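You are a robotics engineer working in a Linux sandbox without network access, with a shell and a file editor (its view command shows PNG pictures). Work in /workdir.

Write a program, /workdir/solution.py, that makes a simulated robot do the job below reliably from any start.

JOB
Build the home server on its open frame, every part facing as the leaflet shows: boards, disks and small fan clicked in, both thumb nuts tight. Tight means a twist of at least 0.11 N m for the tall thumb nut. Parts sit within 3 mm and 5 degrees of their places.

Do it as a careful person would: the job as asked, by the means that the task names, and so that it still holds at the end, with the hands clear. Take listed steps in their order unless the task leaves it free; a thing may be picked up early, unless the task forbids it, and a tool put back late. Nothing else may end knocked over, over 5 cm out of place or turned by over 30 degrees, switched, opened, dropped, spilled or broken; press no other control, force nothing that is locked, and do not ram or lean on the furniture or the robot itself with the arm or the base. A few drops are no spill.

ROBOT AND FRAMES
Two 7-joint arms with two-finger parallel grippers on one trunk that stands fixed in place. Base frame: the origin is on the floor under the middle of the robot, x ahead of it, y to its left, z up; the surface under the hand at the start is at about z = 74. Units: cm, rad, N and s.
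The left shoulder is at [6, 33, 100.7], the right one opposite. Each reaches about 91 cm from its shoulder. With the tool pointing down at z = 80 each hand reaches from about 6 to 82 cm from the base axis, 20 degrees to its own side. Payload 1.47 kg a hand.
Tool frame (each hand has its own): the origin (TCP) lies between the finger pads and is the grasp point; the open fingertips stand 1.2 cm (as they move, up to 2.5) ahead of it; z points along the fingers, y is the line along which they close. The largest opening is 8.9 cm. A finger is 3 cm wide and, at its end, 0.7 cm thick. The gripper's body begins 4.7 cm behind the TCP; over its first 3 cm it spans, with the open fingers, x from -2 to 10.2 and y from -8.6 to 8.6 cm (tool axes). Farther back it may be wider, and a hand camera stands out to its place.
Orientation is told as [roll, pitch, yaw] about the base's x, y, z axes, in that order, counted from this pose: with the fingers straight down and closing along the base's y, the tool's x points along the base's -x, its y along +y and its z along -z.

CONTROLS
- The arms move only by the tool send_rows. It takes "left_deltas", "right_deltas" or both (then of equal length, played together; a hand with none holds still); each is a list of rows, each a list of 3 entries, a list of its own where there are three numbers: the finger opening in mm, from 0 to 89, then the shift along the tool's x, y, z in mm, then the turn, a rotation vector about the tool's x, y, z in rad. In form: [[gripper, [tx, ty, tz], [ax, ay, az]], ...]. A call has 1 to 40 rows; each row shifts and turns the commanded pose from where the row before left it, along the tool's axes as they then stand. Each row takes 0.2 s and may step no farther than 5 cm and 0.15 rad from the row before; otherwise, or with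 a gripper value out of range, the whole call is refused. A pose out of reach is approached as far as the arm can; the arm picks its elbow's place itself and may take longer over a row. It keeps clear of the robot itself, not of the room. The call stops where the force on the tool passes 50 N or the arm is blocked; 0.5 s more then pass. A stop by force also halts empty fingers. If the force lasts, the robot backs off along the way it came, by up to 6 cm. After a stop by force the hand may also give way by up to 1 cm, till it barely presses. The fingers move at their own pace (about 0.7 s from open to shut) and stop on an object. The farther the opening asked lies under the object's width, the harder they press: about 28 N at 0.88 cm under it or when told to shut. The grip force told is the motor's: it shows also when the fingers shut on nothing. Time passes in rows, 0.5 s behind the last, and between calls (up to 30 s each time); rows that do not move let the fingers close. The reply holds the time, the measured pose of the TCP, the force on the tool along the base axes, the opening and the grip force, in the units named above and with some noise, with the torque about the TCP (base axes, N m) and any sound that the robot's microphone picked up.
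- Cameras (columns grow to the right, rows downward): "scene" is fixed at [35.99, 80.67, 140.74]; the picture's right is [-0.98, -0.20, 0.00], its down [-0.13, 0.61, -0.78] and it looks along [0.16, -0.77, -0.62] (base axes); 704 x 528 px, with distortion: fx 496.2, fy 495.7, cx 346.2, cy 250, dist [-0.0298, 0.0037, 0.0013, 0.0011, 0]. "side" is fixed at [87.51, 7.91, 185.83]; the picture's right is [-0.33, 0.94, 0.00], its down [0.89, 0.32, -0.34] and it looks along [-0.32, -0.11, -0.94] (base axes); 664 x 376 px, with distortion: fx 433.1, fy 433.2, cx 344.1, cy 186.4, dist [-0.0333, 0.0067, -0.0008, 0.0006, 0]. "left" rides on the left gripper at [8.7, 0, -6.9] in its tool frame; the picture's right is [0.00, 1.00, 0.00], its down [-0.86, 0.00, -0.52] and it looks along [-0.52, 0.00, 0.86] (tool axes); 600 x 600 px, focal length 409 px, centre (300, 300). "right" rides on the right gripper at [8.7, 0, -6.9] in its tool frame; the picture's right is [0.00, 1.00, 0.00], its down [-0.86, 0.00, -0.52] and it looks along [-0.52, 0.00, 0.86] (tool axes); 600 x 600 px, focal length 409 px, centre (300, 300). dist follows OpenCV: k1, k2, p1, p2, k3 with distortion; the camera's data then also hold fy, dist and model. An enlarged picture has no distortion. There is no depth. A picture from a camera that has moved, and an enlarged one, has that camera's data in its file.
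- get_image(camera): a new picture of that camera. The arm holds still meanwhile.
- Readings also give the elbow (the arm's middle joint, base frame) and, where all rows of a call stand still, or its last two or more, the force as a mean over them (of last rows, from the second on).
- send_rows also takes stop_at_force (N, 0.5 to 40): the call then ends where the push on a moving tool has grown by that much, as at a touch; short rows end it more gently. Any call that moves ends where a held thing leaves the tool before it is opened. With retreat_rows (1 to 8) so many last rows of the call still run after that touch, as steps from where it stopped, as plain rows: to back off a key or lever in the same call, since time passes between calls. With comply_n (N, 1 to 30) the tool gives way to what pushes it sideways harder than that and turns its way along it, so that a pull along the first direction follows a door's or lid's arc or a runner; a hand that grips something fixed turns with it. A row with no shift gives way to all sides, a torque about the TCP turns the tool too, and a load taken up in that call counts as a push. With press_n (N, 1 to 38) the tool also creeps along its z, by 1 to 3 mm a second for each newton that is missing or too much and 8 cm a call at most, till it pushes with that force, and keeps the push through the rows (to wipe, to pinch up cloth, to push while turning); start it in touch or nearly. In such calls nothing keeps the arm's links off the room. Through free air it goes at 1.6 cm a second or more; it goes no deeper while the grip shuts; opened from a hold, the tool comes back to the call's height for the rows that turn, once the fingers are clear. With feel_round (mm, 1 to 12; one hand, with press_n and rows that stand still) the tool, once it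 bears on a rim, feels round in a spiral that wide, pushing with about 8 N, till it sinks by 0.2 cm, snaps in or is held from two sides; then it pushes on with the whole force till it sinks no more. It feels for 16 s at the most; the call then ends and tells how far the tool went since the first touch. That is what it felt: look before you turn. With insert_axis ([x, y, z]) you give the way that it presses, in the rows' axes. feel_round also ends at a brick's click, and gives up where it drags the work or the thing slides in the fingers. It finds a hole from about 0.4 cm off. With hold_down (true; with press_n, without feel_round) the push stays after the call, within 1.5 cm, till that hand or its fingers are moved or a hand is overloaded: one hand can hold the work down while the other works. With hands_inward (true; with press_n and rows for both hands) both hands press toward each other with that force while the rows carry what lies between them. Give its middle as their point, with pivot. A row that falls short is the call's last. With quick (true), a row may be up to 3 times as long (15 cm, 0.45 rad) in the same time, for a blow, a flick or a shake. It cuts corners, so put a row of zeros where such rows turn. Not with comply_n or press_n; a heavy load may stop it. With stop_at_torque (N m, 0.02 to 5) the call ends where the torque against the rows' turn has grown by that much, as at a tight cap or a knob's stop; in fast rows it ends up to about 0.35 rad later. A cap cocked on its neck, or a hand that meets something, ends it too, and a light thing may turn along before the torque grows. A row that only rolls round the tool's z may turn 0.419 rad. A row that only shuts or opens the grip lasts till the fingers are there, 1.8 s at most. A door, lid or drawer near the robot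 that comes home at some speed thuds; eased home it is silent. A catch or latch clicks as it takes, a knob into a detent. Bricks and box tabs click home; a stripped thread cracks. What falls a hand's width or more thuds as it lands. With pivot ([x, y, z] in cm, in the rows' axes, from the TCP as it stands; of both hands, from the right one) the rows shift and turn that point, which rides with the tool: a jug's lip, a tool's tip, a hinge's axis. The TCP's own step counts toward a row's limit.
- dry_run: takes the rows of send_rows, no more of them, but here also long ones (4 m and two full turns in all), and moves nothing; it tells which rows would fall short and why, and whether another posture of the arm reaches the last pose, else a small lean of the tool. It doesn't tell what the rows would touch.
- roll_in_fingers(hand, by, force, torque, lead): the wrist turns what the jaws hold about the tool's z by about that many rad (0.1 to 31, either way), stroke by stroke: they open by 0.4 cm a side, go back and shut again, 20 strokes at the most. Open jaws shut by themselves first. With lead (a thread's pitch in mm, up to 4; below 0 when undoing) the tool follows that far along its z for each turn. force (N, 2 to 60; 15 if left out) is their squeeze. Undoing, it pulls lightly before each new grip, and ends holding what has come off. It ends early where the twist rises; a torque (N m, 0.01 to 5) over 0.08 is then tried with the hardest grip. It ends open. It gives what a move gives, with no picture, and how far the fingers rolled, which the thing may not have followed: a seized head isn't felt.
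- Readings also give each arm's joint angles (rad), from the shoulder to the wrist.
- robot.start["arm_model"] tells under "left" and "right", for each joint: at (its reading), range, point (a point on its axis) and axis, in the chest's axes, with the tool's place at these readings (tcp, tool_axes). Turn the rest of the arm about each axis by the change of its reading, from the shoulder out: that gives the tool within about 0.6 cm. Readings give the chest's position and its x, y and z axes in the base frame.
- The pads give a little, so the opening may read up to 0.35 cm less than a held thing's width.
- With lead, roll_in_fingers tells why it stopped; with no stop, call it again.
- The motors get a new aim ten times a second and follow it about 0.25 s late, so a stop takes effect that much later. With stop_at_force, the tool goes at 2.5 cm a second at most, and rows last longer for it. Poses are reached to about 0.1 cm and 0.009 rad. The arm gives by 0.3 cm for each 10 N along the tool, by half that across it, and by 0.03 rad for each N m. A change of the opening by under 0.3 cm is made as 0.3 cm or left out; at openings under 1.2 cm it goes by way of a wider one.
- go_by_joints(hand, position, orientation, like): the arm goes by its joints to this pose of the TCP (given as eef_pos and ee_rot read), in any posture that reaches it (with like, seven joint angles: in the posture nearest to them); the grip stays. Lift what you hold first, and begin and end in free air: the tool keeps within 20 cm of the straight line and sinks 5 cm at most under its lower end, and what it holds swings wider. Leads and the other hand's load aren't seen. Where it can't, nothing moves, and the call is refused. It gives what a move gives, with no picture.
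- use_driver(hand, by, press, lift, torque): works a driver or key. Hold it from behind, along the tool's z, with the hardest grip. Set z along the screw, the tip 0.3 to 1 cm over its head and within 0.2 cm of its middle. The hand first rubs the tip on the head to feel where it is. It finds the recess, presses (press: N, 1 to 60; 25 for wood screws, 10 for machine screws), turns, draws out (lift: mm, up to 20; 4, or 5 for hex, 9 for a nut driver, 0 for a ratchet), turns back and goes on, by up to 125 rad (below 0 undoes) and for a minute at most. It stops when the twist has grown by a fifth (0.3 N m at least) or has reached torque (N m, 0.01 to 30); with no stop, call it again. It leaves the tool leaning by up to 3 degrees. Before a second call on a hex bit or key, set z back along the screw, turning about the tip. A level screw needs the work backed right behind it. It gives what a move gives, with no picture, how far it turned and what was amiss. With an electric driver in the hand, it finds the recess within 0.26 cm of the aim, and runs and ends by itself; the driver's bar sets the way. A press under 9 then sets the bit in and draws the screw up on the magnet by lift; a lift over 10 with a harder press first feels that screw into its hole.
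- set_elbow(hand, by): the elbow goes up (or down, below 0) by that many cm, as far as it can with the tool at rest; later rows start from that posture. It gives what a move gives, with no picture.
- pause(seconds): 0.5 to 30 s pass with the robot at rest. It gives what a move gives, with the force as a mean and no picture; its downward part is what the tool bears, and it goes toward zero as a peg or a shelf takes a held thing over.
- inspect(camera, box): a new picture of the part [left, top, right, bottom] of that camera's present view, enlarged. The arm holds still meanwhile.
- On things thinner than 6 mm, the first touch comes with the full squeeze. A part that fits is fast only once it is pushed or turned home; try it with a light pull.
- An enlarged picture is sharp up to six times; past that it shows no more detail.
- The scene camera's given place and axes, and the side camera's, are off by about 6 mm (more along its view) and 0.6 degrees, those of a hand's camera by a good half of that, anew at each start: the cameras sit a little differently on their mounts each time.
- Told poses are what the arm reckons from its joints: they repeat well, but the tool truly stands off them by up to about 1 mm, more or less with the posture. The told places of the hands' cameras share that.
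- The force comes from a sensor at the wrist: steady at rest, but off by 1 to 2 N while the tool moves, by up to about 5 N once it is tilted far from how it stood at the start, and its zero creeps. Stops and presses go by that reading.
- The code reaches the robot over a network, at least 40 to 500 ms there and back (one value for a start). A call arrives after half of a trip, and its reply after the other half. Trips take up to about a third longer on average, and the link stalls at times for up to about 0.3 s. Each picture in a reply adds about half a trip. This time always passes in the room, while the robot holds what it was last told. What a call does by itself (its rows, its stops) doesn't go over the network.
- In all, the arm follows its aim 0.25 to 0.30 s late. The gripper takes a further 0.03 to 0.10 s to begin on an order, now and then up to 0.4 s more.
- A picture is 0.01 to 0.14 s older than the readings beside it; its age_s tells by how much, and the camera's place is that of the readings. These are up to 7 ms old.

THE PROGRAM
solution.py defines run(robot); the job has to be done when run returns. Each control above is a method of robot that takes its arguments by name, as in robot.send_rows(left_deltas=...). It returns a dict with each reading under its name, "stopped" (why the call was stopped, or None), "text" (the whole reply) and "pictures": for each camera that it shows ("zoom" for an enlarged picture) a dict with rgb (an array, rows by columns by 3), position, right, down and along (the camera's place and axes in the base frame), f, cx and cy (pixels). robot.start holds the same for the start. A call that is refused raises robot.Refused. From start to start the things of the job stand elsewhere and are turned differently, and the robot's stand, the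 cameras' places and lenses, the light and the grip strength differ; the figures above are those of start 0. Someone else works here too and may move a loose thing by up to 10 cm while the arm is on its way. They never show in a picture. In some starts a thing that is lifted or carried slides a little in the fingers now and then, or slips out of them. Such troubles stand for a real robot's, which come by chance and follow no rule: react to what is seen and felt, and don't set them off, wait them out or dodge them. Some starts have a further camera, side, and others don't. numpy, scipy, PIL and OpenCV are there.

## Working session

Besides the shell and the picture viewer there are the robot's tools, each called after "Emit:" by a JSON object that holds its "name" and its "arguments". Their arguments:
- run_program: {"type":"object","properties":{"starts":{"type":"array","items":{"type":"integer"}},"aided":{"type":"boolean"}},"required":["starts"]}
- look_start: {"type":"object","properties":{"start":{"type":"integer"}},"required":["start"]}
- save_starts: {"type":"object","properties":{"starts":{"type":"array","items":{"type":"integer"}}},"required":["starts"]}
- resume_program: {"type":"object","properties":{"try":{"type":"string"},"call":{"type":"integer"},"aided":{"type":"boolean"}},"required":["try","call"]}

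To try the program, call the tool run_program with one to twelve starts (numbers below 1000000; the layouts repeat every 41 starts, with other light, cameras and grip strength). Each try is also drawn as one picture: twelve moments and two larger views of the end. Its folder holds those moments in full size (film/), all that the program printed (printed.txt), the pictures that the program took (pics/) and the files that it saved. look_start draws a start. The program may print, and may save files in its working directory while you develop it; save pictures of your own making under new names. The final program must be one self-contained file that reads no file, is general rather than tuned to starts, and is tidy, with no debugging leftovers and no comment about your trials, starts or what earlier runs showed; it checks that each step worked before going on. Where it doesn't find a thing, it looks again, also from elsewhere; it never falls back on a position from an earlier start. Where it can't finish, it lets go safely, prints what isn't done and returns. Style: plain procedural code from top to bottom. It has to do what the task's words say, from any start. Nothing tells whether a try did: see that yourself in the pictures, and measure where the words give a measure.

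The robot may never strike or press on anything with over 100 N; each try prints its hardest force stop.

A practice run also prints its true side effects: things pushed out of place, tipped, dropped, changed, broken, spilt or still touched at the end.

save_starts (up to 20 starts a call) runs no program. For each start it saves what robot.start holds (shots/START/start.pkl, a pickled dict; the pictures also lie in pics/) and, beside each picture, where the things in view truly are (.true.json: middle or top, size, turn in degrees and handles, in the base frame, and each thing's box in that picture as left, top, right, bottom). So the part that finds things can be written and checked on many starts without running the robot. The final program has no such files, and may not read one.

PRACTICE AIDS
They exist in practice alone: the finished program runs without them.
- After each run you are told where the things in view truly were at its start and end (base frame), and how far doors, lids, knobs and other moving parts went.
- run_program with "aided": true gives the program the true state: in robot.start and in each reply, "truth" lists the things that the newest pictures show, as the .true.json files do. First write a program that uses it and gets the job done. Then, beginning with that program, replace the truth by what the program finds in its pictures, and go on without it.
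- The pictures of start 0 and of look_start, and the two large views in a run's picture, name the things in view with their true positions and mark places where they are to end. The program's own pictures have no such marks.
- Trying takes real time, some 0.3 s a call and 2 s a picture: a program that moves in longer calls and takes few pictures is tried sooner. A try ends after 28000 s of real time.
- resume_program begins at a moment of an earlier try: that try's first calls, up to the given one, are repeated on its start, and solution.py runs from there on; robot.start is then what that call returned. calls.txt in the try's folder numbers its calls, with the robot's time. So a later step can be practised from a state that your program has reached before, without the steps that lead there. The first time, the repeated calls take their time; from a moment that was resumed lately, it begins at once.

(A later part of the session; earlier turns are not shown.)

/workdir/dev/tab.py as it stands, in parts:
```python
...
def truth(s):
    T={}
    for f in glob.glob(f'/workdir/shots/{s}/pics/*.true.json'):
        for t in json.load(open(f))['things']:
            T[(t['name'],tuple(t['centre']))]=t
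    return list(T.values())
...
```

```bash
cd /workdir && cat src/55_looking.py src/60_grips.py src/80_survey.py
```

```text
# ---------------------------------------------------------------- looking with the hand cameras

PICTURE_SIZE = 600
CAMERA_SLANT = 0.543


def camera_pose(told):
    axes = Rotation.from_matrix(np.column_stack([told['right'], told['down'], told['along']]))
    return pose(told['position'], axes.as_matrix())


def make_view(job, told, hand):
    """A picture with its camera's pose, and the hands that may hide parts of it."""
    hands = [thing('hand', tool(job, each), hand_shape(opening_of(job, each), 0.3)) for each in HANDS]
    return dict(T=camera_pose(told) @ job[hand]['mount'], f=told['f'], centre=np.array([told['cx'], told['cy']]),
                hand=hand, hands=hands, rgb=told['rgb'], log=np.log(told['rgb'].astype(np.float32) + 8))


def picture(job, hand, points=None, border=1.5):
    """A hand camera's picture, enlarged to show these points with a border (cm) round them."""
    if points is None:
        return make_view(job, job['robot'].get_image(camera=hand)['pictures'][hand], hand)
    lens = dict(job[hand]['lens'], T=tool(job, hand) @ job[hand]['camera'] @ job[hand]['mount'])
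    pixels, depth = project(lens, points)
    rim = (border * lens['f'] / depth)[:, None]
    low, high = np.clip([(pixels - rim).min(0), (pixels + rim).max(0)], 0, PICTURE_SIZE)
    size = int(np.clip((high - low).max(), 110, PICTURE_SIZE))
    left, top = np.clip((low + high - size) / 2, 0, PICTURE_SIZE - size).astype(int).tolist()
    reply = job['robot'].inspect(camera=hand, box=[left, top, left + size, top + size])
    return make_view(job, reply['pictures']['zoom'], hand)


def aimed(job, hand, target, distance, heading, slant):
    """The tool pose whose camera looks at the target, slanting from the vertical toward the heading."""
    T = turn(0, 0, heading) @ turn(0, CAMERA_SLANT - slant, 0) @ pose(axes=TOOL_DOWN)
    return pose(target - apply(T @ job[hand]['camera'], [0, 0, distance])) @ T


def vantages(job, hand, target, distance):
    """Headings from which a hand can look at the target, with the tool pose for each."""
    found = {}
    for slant in (0.55, 0.3, 0.8, 0.05):
        headings = [heading for heading in range(0, 360, 30) if heading not in found]
        poses = [aimed(job, hand, target, distance, np.radians(heading), slant) for heading in headings]
        if poses:
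            joints, reached = postures(job[hand]['model'], poses)
            reached &= (joints[:, 3] > 0.8) & (room_for(job, hand, poses, obstacles(job, hand)) > 2.5)
            found.update({heading: T for heading, T, good in zip(headings, poses, reached) if good})
    return found


def settle(job):
    return take_in(job, job['robot'].pause(seconds=0.5))


def calibrate(job, hand, item):
    """Finds how the camera really sits on a hand, from pictures of one thing taken from all round."""
    toward = (job[hand]['model']['points'][0] - middle_of(item)) * [1, 1, 0]
    places = vantages(job, hand, middle_of(item) + unit(toward) * max(np.linalg.norm(toward) - 58, 0), 30)
    order = sorted(places, key=lambda heading: postures(job[hand]['model'], [places[heading]])[0][0, 6])
    views = []
    for heading in order[1::max(len(order) // 4, 1)]:
        travel(job, hand, places[heading])
        settle(job)
        views.append(picture(job, hand))
    about, so_far = pose(middle_of(item)), np.zeros(12)
    spread = [0.35] * 3 + [0.007] * 3 + [1.5, 1.5, 0.01, 0.001, 0.001, 0.1]
    for reach in (1.6, 1.2, 0.9, 0.6, 0.4, 0.3, 0.2, 0.2):
        lines = [outline(view, item, job['things']) for view in views]
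        offsets, strengths = [np.vstack(part) for part in zip(*map(find_edges, views, lines, [reach] * len(views)))]
        rows = np.vstack([np.hstack([-motion_rows(line, view['T']), motion_rows(line, about)])
                          for view, line in zip(views, lines)])
        grain = np.concatenate([0.6 / line['scale'] + 0.008 for line in lines])
        step = solve_edges(rows, offsets, strengths, grain, reach, spread, so_far)[0]
        so_far += step
        item['T'] = pose_change(step[6:], about) @ item['T']
        change = pose_change(step[:6], np.eye(4))
        job[hand]['mount'] = job[hand]['mount'] @ change
        for view in views:
            view['T'] = view['T'] @ change


# ---------------------------------------------------------------- choosing how to hold a part

# For each part, the boxes that may be gripped: x, y and z range, the axes along which the fingers
# may close, how deep they reach, the most they may lean (degrees), and a cost.
GRIP_PLACES = {
    'board': [((-8.5, -6.1), (-4.45, 6.75), (0.16, 3.35), 'x', 2.2, 30, 0)],
    'processor': [((-1.95, 1.95), (-1.95, 1.95), (0, 0.7), 'xy', 0.47, 0, 0)],
    'memory': [((-0.35, 0.35), (-6.65, 6.65), (0.6, 3.4), 'x', 1.4, 45, 0),
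               ((-0.35, 0.35), (-6.65, 6.65), (0, 3.4), 'z', 0.6, 15, 1)],
    'cooler': [((-2.78, 2.78), (-2.55, 2.55), (0.8, 3.55), 'x', 1.9, 45, 0),
               ((-2.78, 2.78), (-2.55, 2.55), (0.8, 3.2), 'y', 1.4, 45, 0.5),
               ((-2.78, 2.78), (-2.55, 2.55), (0, 3.3), 'z', 2.0, 45, 2)],
    'nut': [((-0.82, 0.82), (-0.82, 0.82), (2.8, 4.2), 'x', 1.5, 45, 0)],
    'small fan': [((-2.5, 2.5), (-2.5, 2.5), (0, 1.4), 'xy', 0.9, 30, 0)],
    'card': [((-1.8, 2.4), (-0.62, 0.62), (2.2, 5.6), 'y', 2.0, 45, 0),
             ((-4.0, 4.0), (-0.62, 0.62), (0, 5.6), 'z', 1.1, 60, 0)],
    'disk': [((-0.35, 0.35), (-5.0, 5.0), (0, 7.0), 'x', 2.2, 45, 0),
             ((-0.35, 0.35), (-5.0, 5.0), (0, 7.0), 'z', 0.6, 15, 1)],
    'power supply': [((-2.0, 2.0), (-7.5, 7.5), (0, 8.15), 'x', 3.4, 60, 0),
                     ((-2.0, 2.0), (-7.5, 7.5), (0, 8.15), 'z', 3.0, 45, 1)],
    'large fan': [((-4.0, 4.0), (-1.25, 1.25), (0, 8.0), 'y', 2.6, 45, 0),
                  ((-4.0, 4.0), (-1.25, 1.25), (0, 8.0), 'xz', 2.6, 45, 0.2)],
}
FINGER_HALF = 1.6
HEAVY = ('board', 'power supply')


def loose(width):
    """The opening with which the fingers come and go."""
    return min(width + 0.9, OPEN)


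def tool_at_tip(tip, closing, down, lean, opening):
    """The tool pose whose fingers lean about their closing axis and reach down as far as 'tip'."""
    side = np.cross(closing, down)
    along = np.cos(lean) * down + np.sin(lean) * side
    aside = np.clip(lean / 0.78, -1, 1) * np.cos(lean) * side - abs(np.sin(lean)) * down
    return pose(tip + FINGER_HALF * aside - fingertip(opening) * along,
                np.column_stack([np.cross(closing, along), closing, along]))


def grips_on(kind):
    """All ways to hold a part: tool pose in the part's axes, width, way down and cost."""
    found = []
    for *ranges, axes, depth, most, cost in GRIP_PLACES[kind]:
        middle, size = np.mean(ranges, 1), np.ptp(ranges, axis=1)
        for closing, down, flip, sign, deep in itertools.product(axes, range(3), (1, -1), (1, -1), (1, 0.66)):
            closing = 'xyz'.index(closing)
            if down == closing or (deep < 1 and depth * deep < 0.85):
                continue
            free, way = 3 - closing - down, sign * np.eye(3)[down]
            count = int(max(size[free] / 2 - 0.8, 0) // 1.2)
            for offset, lean in itertools.product(range(-count, count + 1), range(-most, most + 1, 15)):
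                tip = middle + way * (min(depth, size[down] - 0.15) * deep - size[down] / 2) + 1.2 * offset * np.eye(3)[free]
                lever = (tip - SHAPES[kind]['middle'])[free] / (1.7 if kind in HEAVY else 4.0)
                found.append(dict(T=tool_at_tip(tip, flip * np.eye(3)[closing], way, np.radians(lean), size[closing]),
                                  width=size[closing], down=way, cost=cost + (lean / 36) ** 2 + lever ** 2 + 1 - deep))
    itself = [thing(kind, np.eye(4))]
    for width in {grip['width'] for grip in found}:
        same = [grip for grip in found if grip['width'] == width]
        for opening in (width + 0.25, loose(width)):
            for grip, gap in zip(same, clearance(hand_shape(opening), [grip['T'] for grip in same], itself)):
                grip['cost'] += 0 if gap > 0.03 else np.inf
    return [grip for grip in found if np.isfinite(grip['cost'])]


def hover_over(T):
    return raised(T, 3.0) @ shift(0, 0, -4.0)


def pose_costs(job, hand, poses, widths, things):
    """What it costs a hand to come down to each pose and leave it again; infinite where it cannot."""
    poses, widths = np.asarray(poses).reshape(-1, 4, 4), np.asarray(widths)
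    costs = np.where(poses[:, 2, 2] < -0.45, 0.0, np.inf)
    for path in (poses, raised(poses, 8.0), hover_over(poses)):
        alive = np.flatnonzero(np.isfinite(costs))
        if len(alive):
            joints, reached = postures(job[hand]['model'], path[alive])
            strain = np.maximum(1.1 - joints[:, 3], 0) ** 2 * 3 + np.maximum(np.abs(joints[:, 6]) - 2.7, 0)
            costs[alive] += np.where(reached & (joints[:, 3] > 0.62), strain, np.inf)
    for width in set(widths):
        for path, opening, heed in [(poses, width, 0.5), (poses, loose(width), 1), (raised(poses, 1.5), loose(width), 0.5),
                                    (raised(poses, 3.0), loose(width), 0.5), (hover_over(poses), loose(width), 0.5)]:
            alive, form = np.flatnonzero(np.isfinite(costs) & (widths == width)), hand_shape(opening)
            gaps = clearance(form, path[alive], things + job['bounds'][1:], 0.8)
            clear = (gaps > 0.02) & (clearance(form, path[alive], job['bounds'][:1], 0.8) > 0.06)
            costs[alive] += np.where(clear, heed * 3 * (0.8 - gaps) ** 2, np.inf)
    return costs


def holds(job, hand, item, T, grips=None):
    """The ways in which a hand can take or leave a part at the pose T, as (cost, grip), best first."""
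    if grips is None:
        grips = job['grips'][item['kind']]
        grips = [grip for grip in grips if (T[:3, :3] @ grip['down'])[2] < -0.9]
    others = [each for each in job['things'] if each is not item]
    costs = pose_costs(job, hand, [T @ grip['T'] for grip in grips], [grip['width'] for grip in grips], others)
    return sorted([(cost + grip['cost'], grip) for cost, grip in zip(costs, grips) if np.isfinite(cost)],
                  key=lambda each: each[0])


def variants(kind):
    """The turns about its upright axis that leave a part as it was."""
    count = SYMMETRY.get(kind, 1)
    return [turn(0, 0, 2 * np.pi * k / count) for k in range(count)]


# ---------------------------------------------------------------- taking stock

# Each hand's views of its half of the table: target (x, y), heading, slant (degrees) and distance.
SURVEY = [((64, 10), 180, 10, 48), ((80, 36), 170, 2, 47), ((58, 50), 130, 22, 48), ((56, 50), 40, 32, 54),
          ((58, 10), 0, 28, 52)]
ON_FACE, ON_BACK, UPRIGHT = turn(np.pi / 2, 0, 0), turn(-np.pi / 2, 0, 0), np.eye(4)
ALL_SIDES = [UPRIGHT, ON_FACE, ON_BACK, turn(0, np.pi / 2, 0), turn(0, -np.pi / 2, 0), turn(np.pi, 0, 0)]
LEVEL, UNEVEN = [1, 1, 0.04, 0.004, 0.004, 0.15], [1.5, 1.5, 0.5, 0.1, 0.1, 0.15]
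FOUND = 0.42

# The things in the order in which they are searched for, and how each may rest: turn and height of its foot.
STOCK = [('board', [(UPRIGHT, 0.7)]), ('holder', [(UPRIGHT, 0)]), ('memory', [(UPRIGHT, 0.6)]), ('memory', [(UPRIGHT, 0.6)]),
         ('disk', [(UPRIGHT, 0.6)]), ('disk', [(UPRIGHT, 0.6)]), ('power supply', [(UPRIGHT, 0)]),
         ('large fan', [(UPRIGHT, 0)]), ('large fan', [(UPRIGHT, 0)]), ('cooler', [(UPRIGHT, 0)]),
         ('small fan', [(UPRIGHT, 0)]), ('card', [(ON_FACE, -0.2), (ON_BACK, -0.2), (UPRIGHT, 0.6)]),
         ('processor', [(UPRIGHT, 1.0)]), ('nut', [(ON_FACE, 0), (UPRIGHT, 0)]), ('nut', [(ON_FACE, 0), (UPRIGHT, 0)])]


def set_bounds(job, front, right, left):
    """The table, and the walls that may stand close to its ends."""
    job['table'] = (front, right, left)
    solids = [box('unknown', (front, 200), (right, left), (0, TABLE)),
              box('unknown', (-50, 200), (right - 50, right - 9), (0, 250)),
              box('unknown', (-50, 200), (left + 9, left + 50), (0, 250))]
    job['bounds'] = [thing('room', np.eye(4), shape(each)) for each in solids]


def begin(robot):
    job = dict(robot=robot, now=dict(robot.start), things=[], clicks=0, grips={kind: grips_on(kind) for kind in GRIP_PLACES})
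    for hand in HANDS:
        told = robot.start['pictures'][hand]
        job[hand] = dict(model=arm_model(robot.start, hand), held=None, asked=OPEN, mount=np.eye(4),
                         camera=inverse(tool(job, hand)) @ camera_pose(told),
                         lens=dict(f=told['f'], centre=np.array([told['cx'], told['cy']])))
    set_bounds(job, 25, -55, 65)
    return job


def survey_views(job):
    """Pictures of the whole table from high up."""
    views = []
    for hand, side in zip(HANDS, (1, -1)):
        for (x, y), heading, slant, distance in SURVEY:
            travel(job, hand, aimed(job, hand, np.array([x, side * y, TABLE]), distance,
                                    side * np.radians(heading), np.radians(slant)))
            views.append(picture(job, hand))
    return views


def table_area(job):
    front, right, left = job['table']
    return np.arange(front - 6, front + 66, CELL), np.arange(right - 3, left + 3, CELL)


def search(kind, rests, views, area, things):
    """The best match for a thing in the views, resting in one of these ways."""
    rough = sum((guesses(views, area, kind, resting(kind, R, TABLE + foot), 3) for R, foot in rests), [])
    rough = [T for _, T in sorted(rough, key=lambda guess: -guess[0])[:3 + len(rests)]]
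    return best_match(kind, rough, views, things, UNEVEN if kind in ('board', 'card') or len(rests) > 3 else LEVEL)


def find_table(job, views):
    area = np.arange(10, 115, CELL), np.arange(-90, 100, CELL)
    bare = evidence(views, area, TABLE, 0) > 0.4
    rows, columns = np.flatnonzero(bare.sum(1) > 60), np.flatnonzero(bare.sum(0) > 40)
    set_bounds(job, area[0][rows[0]], *area[1][columns[[0, -1]]])
    job['bare'] = evidence(views, table_area(job), TABLE, 0) > 0.3


def find_leaflet(job, views):
    """The leaflet's stand is in the arms' way, so it joins the bounds."""
    rows, columns = table_area(job)
    rough = guesses(views, (rows[90:], columns[60:-60]), 'leaflet foot', resting('leaflet foot', turn(-0.53, 0, 0), TABLE + 0.5),
                    3, np.arange(-126, -50, 4))
    spread = [2, 2, 0.4, 0.02, 0.02, 0.15]
    leaflet = thing('leaflet', best_match('leaflet foot', [T for _, T in rough], views, job['things'], spread)['T'])
    if fit(leaflet, views, job['things'], spread, reaches=(2.0, 1.2, 0.7)) > 0.5:
        job['bounds'].append(leaflet)
        add_thing(job, leaflet, views)


def add_thing(job, item, views):
    job['things'].append(item)
    for view in views:
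        explain(view, item)


def take_stock(job):
    """Finds the table, the frame and all parts, and calibrates the hand cameras on the frame."""
    for hand in HANDS:
        move(job, hand, pose(resting_place(job, hand)[:3, 3] + [8, 0, 0], tool(job, hand)[:3, :3]), step=4.5)
    views = survey_views(job)
    for view in views:
        study(view, [])
    find_table(job, views)
    frame = job['frame'] = search('frame', [(UPRIGHT, 0)], views, table_area(job), [])
    if frame['score'] < FOUND:
        raise Trouble('the frame is not to be seen')
    add_thing(job, frame, views)
    find_leaflet(job, views)
    for hand in HANDS[::-1]:
        calibrate(job, hand, frame)
    for view in views:
        view['T'] = view['T'] @ job[view['hand']]['mount']
        study(view, job['things'])
    job['server'], job['parts'] = [frame], []
    for kind, rests in STOCK:
        item = search(kind, rests, views, table_area(job), job['things'])
        job['parts'].append(item)
        if item['score'] > FOUND:
            add_thing(job, item, views)
    return views
```

```bash
cd /workdir && cat dev/lib.py dev/aid.py dev/x1.py dev/fake.py dev/build.py dev/t8.py dev/mm.py dev/tab.py; ls runs runs/* | head -120
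```

```text
import glob,sys,pickle,json,time
sys.path.insert(0,'/workdir/dev')
for _f in sorted(glob.glob('/workdir/src/*.py')): exec(compile(open(_f).read(),_f,'exec'))
from PIL import Image
from load import load
from mont import mont
from tab import truth
np.set_printoptions(precision=3,suppress=True,linewidth=200)
KIND={'open computer frame':'frame','motherboard':'board','processor':'processor','red memory stick':'memory','copper cooler':'cooler','tall thumb nut':'nut','small orange fan':'small fan','network card':'card','blue disk':'disk','power supply':'power supply','large case fan':'large fan','slotted parts holder':'holder'}
def mkview(p,r=None,hand=None):
    R=np.column_stack([p['right'],p['down'],p['along']]); R=Rotation.from_matrix(R).as_matrix()
    v=dict(T=pose(p['position'],R),f=p['f'],centre=np.array([p['cx'],p['cy']]),rgb=p['rgb'],log=np.log(p['rgb'].astype(np.float32)+8),hands=[])
    if r is not None:
        Tt=pose(r[hand+'_eef_pos'],Rotation.from_euler('xyz',r[hand+'_ee_rot']).as_matrix()@np.diag([-1.,1,-1]))
        v['hands']=[thing('hand',Tt,hand_shape(r[hand+'_gripper_width'],0.35))]
    return v
def true_things(s):
    out=[]
    for t in truth(s):
        k=KIND.get(t['name'])
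        if not k: continue
        R=turn(0,0,np.radians(t['yaw']))
        if k=='nut' or (k=='card' and t['tilt']>45): R=R@turn(np.pi/2,0,0)
        it=thing(k,R); it['T']=pose(np.array(t['centre'])-R[:3,:3]@it['shape']['middle'],R[:3,:3])
        if k=='frame': it['T'][2,3]=74
        it['truth']=t
        out.append(it)
    return out
def draw(view,items,others,reach=0.1,size=None):
    im=view['rgb'].copy()
    for it in items:
        L=outline(view,it,others)
        if len(L['points'])<1: continue
        o,s=find_edges(view,L,reach)
        ok=(s*(np.abs(o)<2*(0.6/L['scale']+0.008)[:,None]+0.02)).max(1)>0.12
        for p,k in zip(L['pixels'],ok):
            cv2.circle(im,(int((p[0]-.5)*16),int((p[1]-.5)*16)),int(14*max(1,im.shape[0]/700)),(0,255,0) if k else (255,0,255),-1,cv2.LINE_AA,4)
    return im
def save(name,ims,cols,w,h=None):
    Image.fromarray(mont(ims,cols,w,h or w)).save(f'/workdir/view/{name}.png')
def undist(p):
    K=np.array([[p['f'],0,p['cx']-.5],[0,p.get('fy',p['f']),p['cy']-.5],[0,0,1]]); K2=K.copy(); K2[1,1]=p['f']
    q=dict(p); q['rgb']=cv2.undistort(p['rgb'],K,np.array(p.get('dist',[0]*5),float),None,K2); return q
def start_of(s): return pickle.load(open(f'/workdir/shots/{s}/start.pkl','rb'))
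def survey_of(run):
    d=pickle.load(open(f'/workdir/runs/{run}/survey.pkl','rb'))
    for v in d['views']: v['log']=np.log(v['rgb'].astype(np.float32)+8)
    return d
import pickle
np.set_printoptions(precision=2,suppress=True,linewidth=200)
KIND={'open computer frame':'frame','motherboard':'board','processor':'processor','red memory stick':'memory','copper cooler':'cooler','tall thumb nut':'nut','small orange fan':'small fan','network card':'card','blue disk':'disk','power supply':'power supply','large case fan':'large fan','slotted parts holder':'holder'}
def from_truth(T):
    out=[]
    for t in T:
        k=KIND.get(t['name'])
        if not k: continue
        R=turn(0,0,np.radians(t['yaw']))
        if k=='nut' or (k=='card' and t['tilt']>45): R=R@turn(np.pi/2,0,0)
        it=thing(k,R); it['T']=pose(np.array(t['centre'])-R[:3,:3]@it['shape']['middle'],R[:3,:3])
        if k=='frame': it['T'][2,3]=74
        out.append(it)
    return out
def slim(v): return {k:x for k,x in v.items() if k not in('log','classes')}
def run(robot):
    job=begin(robot)
    V=survey_views(job)
    job['things']=from_truth(robot.start['truth'])
    f=[t for t in job['things'] if t['kind']=='frame'][0]
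    print(len(job['things']),job['now']['time'])
    for h in HANDS[::-1]:
        calibrate(job,h,f); print(h,job[h]['mount'][:3,3],rotation_vector(job[h]['mount'])*1000,f['T'][:3,3],round(np.degrees(rotation_vector(f['T'])[2]),2))
    print(job['now']['time'])
    pickle.dump(dict(views=[slim(v) for v in V],mount={h:job[h]['mount'] for h in HANDS}),open('survey.pkl','wb'))
# kinematic stand-in for the robot, to catch slips in the code before a real try
from lib import *
class Fake:
    class Refused(Exception): pass
    def __init__(s,n):
        s.start=start_of(n); s.start['truth']=truth(n); s.r=dict(s.start); s.m={h:arm_model(s.start,h) for h in HANDS}; s.n=0
        s.cam={h:inverse(tool(dict(now=s.r),h))@camera_pose(s.start['pictures'][h]) for h in HANDS}
    def _set(s,h,T,q):
        q,ok=postures(s.m[h],[T],q)
        if not ok[0]: print('FAKE unreachable',h,T[:3,3],q)
        s.r[h+'_eef_pos']=list(T[:3,3]); s.r[h+'_ee_rot']=list(Rotation.from_matrix(T[:3,:3]@TOOL_DOWN).as_euler('xyz')); s.r[h+'_joint angles']=list(q[0])
    def send_rows(s,**k):
        for h in HANDS:
            for g,t,a in k.get(h+'_deltas',[]):
                assert np.linalg.norm(t)<=50 and np.linalg.norm(a)<=0.15,(t,a)
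                s._set(h,tool(dict(now=s.r),h)@pose(np.array(t)/10,turn(*a)[:3,:3]),np.array(s.r[h+'_joint angles'])); s.r[h+'_gripper_width']=g/10; s.r['time']+=.2
        s.r['time']+=.5; return dict(s.r,text='',stopped=None)
    def go_by_joints(s,hand,position,orientation,like):
        s._set(hand,pose(position,Rotation.from_euler('xyz',orientation).as_matrix()@TOOL_DOWN),np.array(like)); s.r['time']+=2; return dict(s.r,text='',stopped=None)
    def pause(s,seconds): return dict(s.r,text='',stopped=None)
    def get_image(s,camera):
        T=tool(dict(now=s.r),camera)@s.cam[camera]; p=dict(s.start['pictures'][camera],position=T[:3,3],right=T[:3,0],down=T[:3,1],along=T[:3,2])
        return dict(pictures={camera:p,'zoom':p},text='')
    def inspect(s,camera,box): return s.get_image(camera)
if __name__=='__main__':
    exec(open('/workdir/solution.py').read())
    for n in sys.argv[1:]: run(Fake(int(n)))
#!/usr/bin/env python3
# usage: build.py [tail files...]  -> /workdir/solution.py
import glob,sys
s=''.join(open(f).read() for f in sorted(glob.glob('/workdir/src/*.py')))
for f in sys.argv[1:]: s+='\n\n'+open(f).read()
open('/workdir/solution.py','w').write(s); compile(s,'solution.py','exec'); print(len(s.splitlines()),'lines')
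from lib import *
LY=turn(np.pi/2,0,0); LY2=turn(-np.pi/2,0,0)
flat=[1,1,.05,.01,.01,.15]; loose=[1.5,1.5,.6,.12,.12,.15]
for s in map(int,sys.argv[1:]):
    D=survey_of(f'011_start{s}'); W=true_things(s); V=D['views']; things=[]; tt=0; t0=time.time()
    for i,v in enumerate(V): v['T']=v['T']@D['mount'][HANDS[i//4]]@shift(0,0,.13); study(v,things)
    area=(np.arange(15,115,CELL),np.arange(-80,90,CELL))
    free=evidence(V,area,74,0)>0.4
    xs,ys=np.flatnonzero(free.sum(1)>60),np.flatnonzero(free.sum(0)>40)
    print(s,'table',area[0][xs[0]].round(1),area[1][ys[[0,-1]]],time.time()-t0)
    area=(area[0][xs[0]-20:xs[0]+220],area[1][ys[0]-10:ys[-1]+10])
    for kind,rests,sp in [('frame',[resting('frame')],flat),('board',[resting('board',None,z) for z in (74.7,)],loose),('leaflet foot',[resting('leaflet foot',turn(-.53,0,0),74.5)],[2,2,.4,.02,.02,.15]),('holder',[resting('holder')],flat),('memory',[resting('memory',None,74.6)],flat),('memory',[resting('memory',None,74.6)],flat),('disk',[resting('disk',None,74.6)],flat),('disk',[resting('disk',None,74.6)],flat),('power supply',[resting('power supply')],flat),('large fan',[resting('large fan')],flat),('large fan',[resting('large fan')],flat),('cooler',[resting('cooler')],flat),('small fan',[resting('small fan')],flat),('card',[resting('card',LY,73.8),resting('card',LY2,73.8),resting('card',None,74.6)],[1,1,.25,.08,.08,.15]),('processor',[resting('processor',None,75)],flat),('nut',[resting('nut',LY)],flat),('nut',[resting('nut',LY)],flat)]:
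        t0=time.time()
        G=sorted(sum(((guesses(V,area,kind,r,3) if kind!='leaflet foot' else guesses(V,(area[0][90:],area[1][60:-60]),kind,r,3,np.arange(-126,-50,4))) for r in rests),[]),key=lambda g:-g[0])[:4]; t1=time.time()
        it=best_match(kind,[g[1] for g in G],V,things,sp); t2=time.time()
        if kind=='leaflet foot': it=thing('leaflet',it['T']); it['score']=fit(it,V,things,sp,reaches=(2,1.2,.7))
        things.append(it)
        for v in V: explain(v,it)
        c=[w for w in W if w['kind']==kind]; e=''
        if c:
            w=min(c,key=lambda w:np.linalg.norm(middle_of(w)-middle_of(it))); e=f"{middle_of(it)-middle_of(w)} {np.degrees(difference(it['T'],w['T'])[1]):.0f}"
        else: e=f"at {it['T'][:3,3]}"
        tt+=time.time()-t0
        if c:
            d=np.linalg.norm(middle_of(it)-middle_of(w)); a=np.degrees(difference(it['T'],w['T'])[1]); sym={'memory':180,'disk':180,'large fan':180,'cooler':180,'small fan':90,'holder':180}.get(kind,360); a=abs((a+sym/2)%sym-sym/2)
            e=f'{d:.1f}cm {a:.0f}' if d>.4 or a>4 else ''
        print(f"{kind[:7]} {G[0][0]:.2f} {it['score']:.2f} {e}",end=' | ')
    print(round(tt))

    ims=[]
    for i in (0,3,7):
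        im=V[i]['rgb'].copy()
        for it in things:
            if it['kind'] in('nut','leaflet','card','power supply'):
                P=project(V[i],apply(it['T'],it['shape']['edges'][::2,:3]))[0]
                for p in P: cv2.circle(im,(int(p[0]),int(p[1])),1,(255,0,255),-1)
        ims.append((s,im))
    save(f'd{s}',ims,3,520)
#!/usr/bin/env python3
# usage: mm.py out cols size [r] files...
import sys,os,numpy as np
sys.path.insert(0,'/workdir/dev')
from mont import mont
from PIL import Image
out,cols,size=sys.argv[1],int(sys.argv[2]),int(sys.argv[3]); fs=sys.argv[4:]
rot=fs[0]=='r'
if rot: fs=fs[1:]
ims=[]
for f in fs:
    a=np.array(Image.open(f).convert('RGB'))
    if rot: a=a[::-1,::-1]
    ims.append((os.path.basename(f)[:-4],a))
h=int(size*ims[0][1].shape[0]/ims[0][1].shape[1])
Image.fromarray(mont(ims,cols,size,h)).save('/workdir/view/'+out+'.png')
import json,pickle,glob
import numpy as np
def truth(s):
    T={}
    for f in glob.glob(f'/workdir/shots/{s}/pics/*.true.json'):
        for t in json.load(open(f))['things']:
            T[(t['name'],tuple(t['centre']))]=t
    return list(T.values())
if __name__=='__main__':
  names=['open computer frame','motherboard','power supply','network card','slotted parts holder','processor']
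  allk=set();sz={}
  for s in range(30):
    T=truth(s)
    o=f'{s:2d} '
    for n in names:
        for t in T:
            if t['name']==n: o+=f"|{t['centre'][0]:3.0f},{t['centre'][1]:3.0f},{t['yaw']:4.0f}"+(f",{t['tilt']:2d},{t['foot_top_z'][0]}" if n=='motherboard' else '')
    print(o)
    for t in T:
        sz.setdefault(t['name'],set()).add((tuple(t['size']),t['tilt'],t['centre'][2])); allk|=set(t)
  for k,v in sz.items(): print(k,v if k!='motherboard' else '')
  print(allk)
  for n in sz:
    A=np.array([t['centre'][:2]+[t['yaw']] for s in range(30) for t in truth(s) if t['name']==n])
    print(n,len(A),A.min(0),A.max(0))
runs:
002_start1
004_start0
005_start0
006_start0
007_start0
008_start1
009_start1
009_start2
009_start20
010_start1
010_start2
010_start9
011_start0
011_start10
011_start13
011_start22
011_start24
011_start8

runs/002_start1:
pics

runs/004_start0:
calls.txt
film
film.png
pics
printed.txt
solution.py

runs/005_start0:
calls.txt
film
film.png
pics
printed.txt
solution.py

runs/006_start0:
calls.txt
film
film.png
pics
printed.txt
solution.py

runs/007_start0:
calls.txt
film
film.png
pics
printed.txt
solution.py

runs/008_start1:
calls.txt
film
film.png
pics
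printed.txt
solution.py
views.pkl

runs/009_start1:
calls.txt
film
film.png
pics
printed.txt
solution.py
views.pkl

runs/009_start2:
calls.txt
film
film.png
pics
printed.txt
solution.py
views.pkl

runs/009_start20:
calls.txt
film
film.png
pics
printed.txt
solution.py
views.pkl

runs/010_start1:
calls.txt
film
film.png
pics
printed.txt
solution.py
views.pkl

runs/010_start2:
calls.txt
film
film.png
pics
printed.txt
solution.py
views.pkl

runs/010_start9:
calls.txt
film
film.png
pics
printed.txt
solution.py
views.pkl

runs/011_start0:
calls.txt
```

View /workdir/start0/pics/000_scene.png

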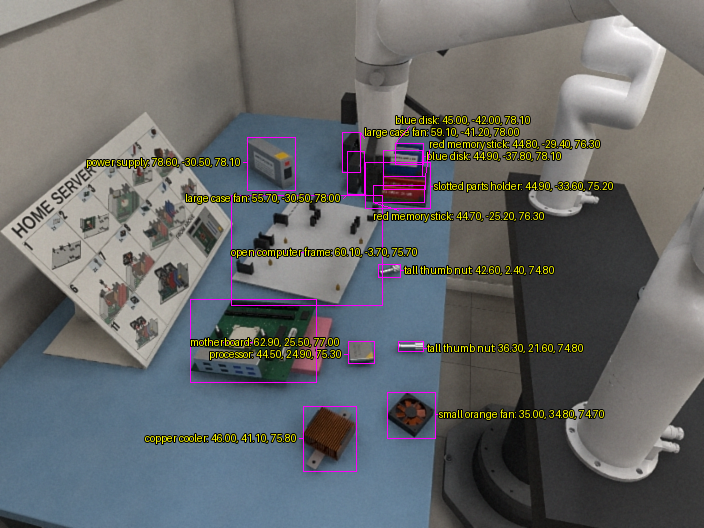

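```bash
cd /workdir/dev && python3 tab.py; python3 - <<'E'
from tab import truth
import json
for t in truth(0): print(json.dumps(t))
E
```

```text
 0 | 60, -4, -96| 63, 26, -92, 9,74.0| 79,-30,-126| 55,-56,-150| 45,-34, -89| 44, 25, -73
 1 | 58,  9, -92| 66, 40, -80, 0,75.4| 68,-13, -95| 71,-39, 137| 47,-23, -83| 52, 34, -97
 2 | 66, -5, -90| 62, 42, 100, 0,74.0| 77,-31, -90| 72,-54, 107| 56,-34, -84| 47, 14, -86
 3 | 51, 10, -95| 56, 52, -18, 7,74.0| 71,  4,  28| 51,-39,-175| 39, 38, -75
 4 | 69, 14, -97| 72, 55,  24, 5,74.0| 88,-17,  13| 49,  6,  96| 50,-17, -91| 47, 36, -91
 5 | 51,  4, -90| 56, 43, 133, 0,75.4| 72, -8, 163| 56,-40,  70| 36,-25, -88| 33, 18,-113
 6 | 59, 11, -89| 61, 54, 125, 5,74.0| 59,-12,-100| 39,-38, 173| 41,-20, -88| 41, 26,-124
 7 | 52,  5, -90| 58, 33,  97, 0,75.4| 70, -6,-152| 55,-19,  58| 38,-28, -95| 30, 27, -74
 8 | 60, 18,  96| 59, 52, 120, 0,75.4| 42, 12, 178| 51,-25,-114| 38, 37, -72
 9 | 62,  5, -90| 60, 43,  89, 0,75.4| 68,-21, -90| 72,-31,  40| 48,-24, -91| 43, 32,-113
10 | 70,  7, -85| 73, 48,  87, 0,74.0| 92,-31,-172| 76,-14, 179| 48, 22, -98
11 | 53, 12, -93| 39, 64,  67, 0,74.0| 77, -9, -86| 35,  2, -62| 37,-18, -82| 34, 39, -91
12 | 48,  5,  -2| 64, 43,  -8, 0,75.4| 78, -7,   6| 46,-40,  55| 47,-20, -91| 42, 33, -67
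13 | 70,  2, -86| 74, 30,  85, 0,75.4| 74,-23,  79| 49,-33,  13| 53,-33, -86| 49, 17, -58
14 | 68, 10, -98| 72, 52, 121, 5,74.0| 75,-14,  79| 69,-37,-103| 52,-24, -96| 48, 31, -53
15 | 56, 11, -85| 52, 60,  -1, 6,74.0| 84,-14,-125| 70,-38,  21| 45,-27, -93| 39, 33,-122
16 | 67, -1,-100| 67, 33,  55, 0,75.4| 73,-24, -97| 85,-40, 121| 53,-32, -89| 47, 17, -98
17 | 58, -4, -85| 62, 42, 112, 4,74.0| 64,-30, -90| 42,-53, 144| 43,-36, -86| 41, 18, -81
18 | 62,  3, -95| 73, 43, -98,11,74.0| 92,-14, -79| 73,-36,  16| 54,-26, -90| 58, 27,-108
19 | 62, 10, -90| 65, 51, -21, 7,74.0| 66,-40,  66| 43,  2, -45| 48,-23, -89| 40, 29, -86
20 | 61, -1,  94| 58, 46,-110, 5,74.0| 65,-47, -80| 41,-34,  -7| 41,-34, -97| 48, 21, -75
21 | 54,  7, -94| 55, 48,  97, 4,74.0| 65,-20, -81| 42,-44,  50| 38,-26, -88| 32, 26, -77
22 | 52, 16, 177| 53, 66, -50, 6,74.0| 82,  3, 142| 66, -6,-109| 44,-20,-111| 47, 34, -76
23 | 62,  6, -90| 68, 38, -80, 8,74.0| 83, -6, 133| 73,-35,  98| 51,-31, -93| 46, 26, -70
24 | 52, -2, -89| 54, 25, -90, 0,75.4| 77,-11,-159| 26,-37, -96| 34, 12, -93
25 | 51, -2, -92| 55, 39,  84, 0,75.3| 71,-20, 146| 30, -7,  11| 39,-34,-111| 34, 15, -87
26 | 60,  7, -86| 68, 47,  75, 0,75.4| 84,-16,   9| 56,-40,   5| 48,-22, -90| 46, 37, -76
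27 | 58,  7, -84| 58, 35, -90, 0,75.4| 76,-16, -99| 74,-35, -78| 46,-23,-100| 39, 26,-102
28 | 57, 10,  98| 65, 44,-179,11,74.0| 63,-14,-107| 42,-23, -12| 42,-23,-102| 48, 32,-122
29 | 62,  5, -90| 68, 50,-178, 7,74.0| 74,-17,  92| 74,-28, 164| 41, 19, -93
open computer frame {((33.0, 22.5, 3.4), 0, 75.7)}
processor {((4.0, 4.0, 0.7), 0, 75.3)}
copper cooler {((5.6, 10.2, 3.6), 0, 75.8)}
large case fan {((8.0, 8.0, 2.5), 90, 78.0)}
power supply {((4.0, 15.0, 8.2), 0, 78.1)}
motherboard 
small orange fan {((5.0, 5.0, 1.4), 0, 74.7)}
tall thumb nut {((1.7, 1.6, 4.2), 89, 74.8)}
red memory stick {((0.7, 13.3, 3.4), 1, 76.3)}
blue disk {((0.7, 10.0, 7.0), 0, 78.1)}
network card {((9.2, 1.8, 6.6), 1, 77.9), ((9.2, 1.8, 6.6), 90, 74.7), ((9.2, 1.8, 6.6), 82, 75.2), ((9.2, 1.8, 6.6), 5, 77.9)}
slotted parts holder {((20.0, 15.0, 2.4), 0, 75.2)}
pink foam pad {((12.0, 12.0, 1.4), 0, 74.7)}
black foam pad {((2.8, 2.8, 1.0), 0, 74.5)}
{'name', 'centre', 'tilt', 'box', 'foot_top_z', 'yaw', 'size'}
open computer frame 30 [  48.2   -5.  -100. ] [ 70.2  17.5 177. ]
processor 30 [  30.5   11.7 -124. ] [ 58.3  39.4 -53. ]
copper cooler 30 [  30.2    2.2 -151. ] [ 66.6  56.1 161. ]
large case fan 60 [  50.   -43.9 -123. ] [ 88.8  -8.8 -55. ]
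power supply 30 [  42.3  -46.9 -172. ] [ 91.8  12.5 178. ]
motherboard 30 [  38.8   25.  -179. ] [ 74.2  66.4 133. ]
small orange fan 30 [  32.2   10.2 -177. ] [ 59.2  63.9 176. ]
tall thumb nut 60 [  30.   -15.6 -179. ] [ 79.3  58.2 179. ]
red memory stick 60 [  35.6  -36.5 -111. ] [ 55.4  -8.9 -82. ]
blue disk 60 [  35.6  -49.1 -111. ] [ 56.7 -21.5 -82. ]
network card 30 [  26.4  -55.8 -175. ] [ 84.7   5.7 179. ]
slotted parts holder 25 [  36.   -35.8 -111. ] [ 55.8 -17.3 -82. ]
pink foam pad 3 [  54.9   33.7 -114. ] [ 65.8  44.9 -93. ]
black foam pad 2 [ 34.3  11.7 -93. ] [ 40.9  18.9 -93. ]
{"name": "open computer frame", "centre": [60.1, -3.7, 75.7], "size": [33.0, 22.5, 3.4], "yaw": -96.0, "tilt": 0, "foot_top_z": [74.0, 77.4], "box": [0, 198, 340, 430]}
{"name": "processor", "centre": [44.5, 24.9, 75.3], "size": [4.0, 4.0, 0.7], "yaw": -73.0, "tilt": 0, "foot_top_z": [75.0, 75.7], "box": [455, 132, 512, 197]}
{"name": "copper cooler", "centre": [46.0, 41.1, 75.8], "size": [5.6, 10.2, 3.6], "yaw": -18.0, "tilt": 0, "foot_top_z": [74.0, 77.6]}
{"name": "large case fan", "centre": [59.1, -41.2, 78.0], "size": [8.0, 8.0, 2.5], "yaw": -99.0, "tilt": 90, "foot_top_z": [74.0, 82.0]}
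{"name": "large case fan", "centre": [55.7, -30.5, 78.0], "size": [8.0, 8.0, 2.5], "yaw": -93.0, "tilt": 90, "foot_top_z": [74.0, 82.0]}
{"name": "power supply", "centre": [78.6, -30.5, 78.1], "size": [4.0, 15.0, 8.2], "yaw": -126.0, "tilt": 0, "foot_top_z": [74.0, 82.1], "box": [0, 411, 6, 425]}
{"name": "motherboard", "centre": [62.9, 25.5, 77.0], "size": [17.0, 17.0, 3.4], "yaw": -92.0, "tilt": 9, "foot_top_z": [74.0, 80.1], "box": [355, 280, 568, 412]}
{"name": "small orange fan", "centre": [35.0, 34.8, 74.7], "size": [5.0, 5.0, 1.4], "yaw": -29.0, "tilt": 0, "foot_top_z": [74.0, 75.4]}
{"name": "tall thumb nut", "centre": [36.3, 21.6, 74.8], "size": [1.7, 1.6, 4.2], "yaw": -79.0, "tilt": 89, "foot_top_z": [74.0, 75.6], "box": [449, 6, 476, 81]}
{"name": "tall thumb nut", "centre": [42.6, 2.4, 74.8], "size": [1.7, 1.6, 4.2], "yaw": -57.0, "tilt": 89, "foot_top_z": [74.0, 75.6], "box": [173, 108, 224, 168]}
{"name": "red memory stick", "centre": [44.7, -25.2, 76.3], "size": [0.7, 13.3, 3.4], "yaw": -89.0, "tilt": 1, "foot_top_z": [74.6, 78.0]}
{"name": "blue disk", "centre": [44.9, -37.8, 78.1], "size": [0.7, 10.0, 7.0], "yaw": -89.0, "tilt": 0, "foot_top_z": [74.6, 81.6]}
{"name": "red memory stick", "centre": [44.8, -29.4, 76.3], "size": [0.7, 13.3, 3.4], "yaw": -89.0, "tilt": 1, "foot_top_z": [74.6, 78.0]}
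{"name": "blue disk", "centre": [45.0, -42.0, 78.1], "size": [0.7, 10.0, 7.0], "yaw": -89.0, "tilt": 0, "foot_top_z": [74.6, 81.6]}
{"name": "network card", "centre": [54.8, -55.8, 74.7], "size": [9.2, 1.8, 6.6], "yaw": -150.0, "tilt": 90, "foot_top_z": [73.6, 75.8]}
{"name": "slotted parts holder", "centre": [44.9, -33.6, 75.2], "size": [20.0, 15.0, 2.4], "yaw": -89.0, "tilt": 0, "foot_top_z": [74.0, 76.4]}
```

```bash
cd /workdir && cat runs/011_start0/calls.txt | head -50; cat runs/011_start0/printed.txt; cat start0/pics/000_scene.json | head -30; ls start0/pics
```

```text
1 3.0 s send_rows
2 4.4 s send_rows
3 6.9 s go_by_joints
4 9.5 s go_by_joints
5 15.3 s go_by_joints
6 15.6 s get_image
7 18.6 s go_by_joints
8 18.9 s get_image
9 21.9 s go_by_joints
10 22.2 s get_image
11 25.3 s send_rows
12 25.7 s get_image
13 29.7 s go_by_joints
14 33.0 s go_by_joints
15 33.3 s get_image
16 37.1 s go_by_joints
17 37.5 s get_image
18 40.5 s go_by_joints
19 40.8 s get_image
20 44.7 s send_rows
21 45.0 s get_image
22 47.8 s send_rows
23 49.2 s pause
24 49.5 s get_image
25 52.5 s go_by_joints
26 53.8 s pause
27 54.2 s get_image
28 57.1 s go_by_joints
29 58.4 s pause
30 58.8 s get_image
31 62.1 s go_by_joints
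32 63.4 s pause
33 63.8 s get_image
34 69.3 s go_by_joints
35 72.9 s go_by_joints
36 74.3 s pause
37 74.6 s get_image
38 77.7 s go_by_joints
39 79.1 s pause
40 79.4 s get_image
41 82.3 s go_by_joints
42 83.7 s pause
43 84.0 s get_image
44 87.1 s go_by_joints
45 88.4 s pause
46 88.8 s get_image
16 44.7
right [-0.04 -0.1  -0.27] [ 0.41 -0.29 -1.35] [60.19 -3.84 74.12] -96.66
left [0.08 0.26 0.1 ] [-2.04 -0.41 -1.24] [60.13 -3.76 74.12] -96.63
88.4
{"position": [35.99, 80.67, 140.74], "right": [-0.9789, -0.2045, 0.0], "down": [-0.1275, 0.6104, -0.7818], "along": [0.1599, -0.7653, -0.6236], "f": 496.2, "cx": 346.2, "cy": 250.0, "fy": 495.7, "dist": [-0.0298, 0.0037, 0.0013, 0.0011, 0], "model": "radial", "age_s": 0.088}000_left.json
000_left.png
000_right.json
000_right.png
000_scene.json
000_scene.png
000_side.json
000_side.png
```

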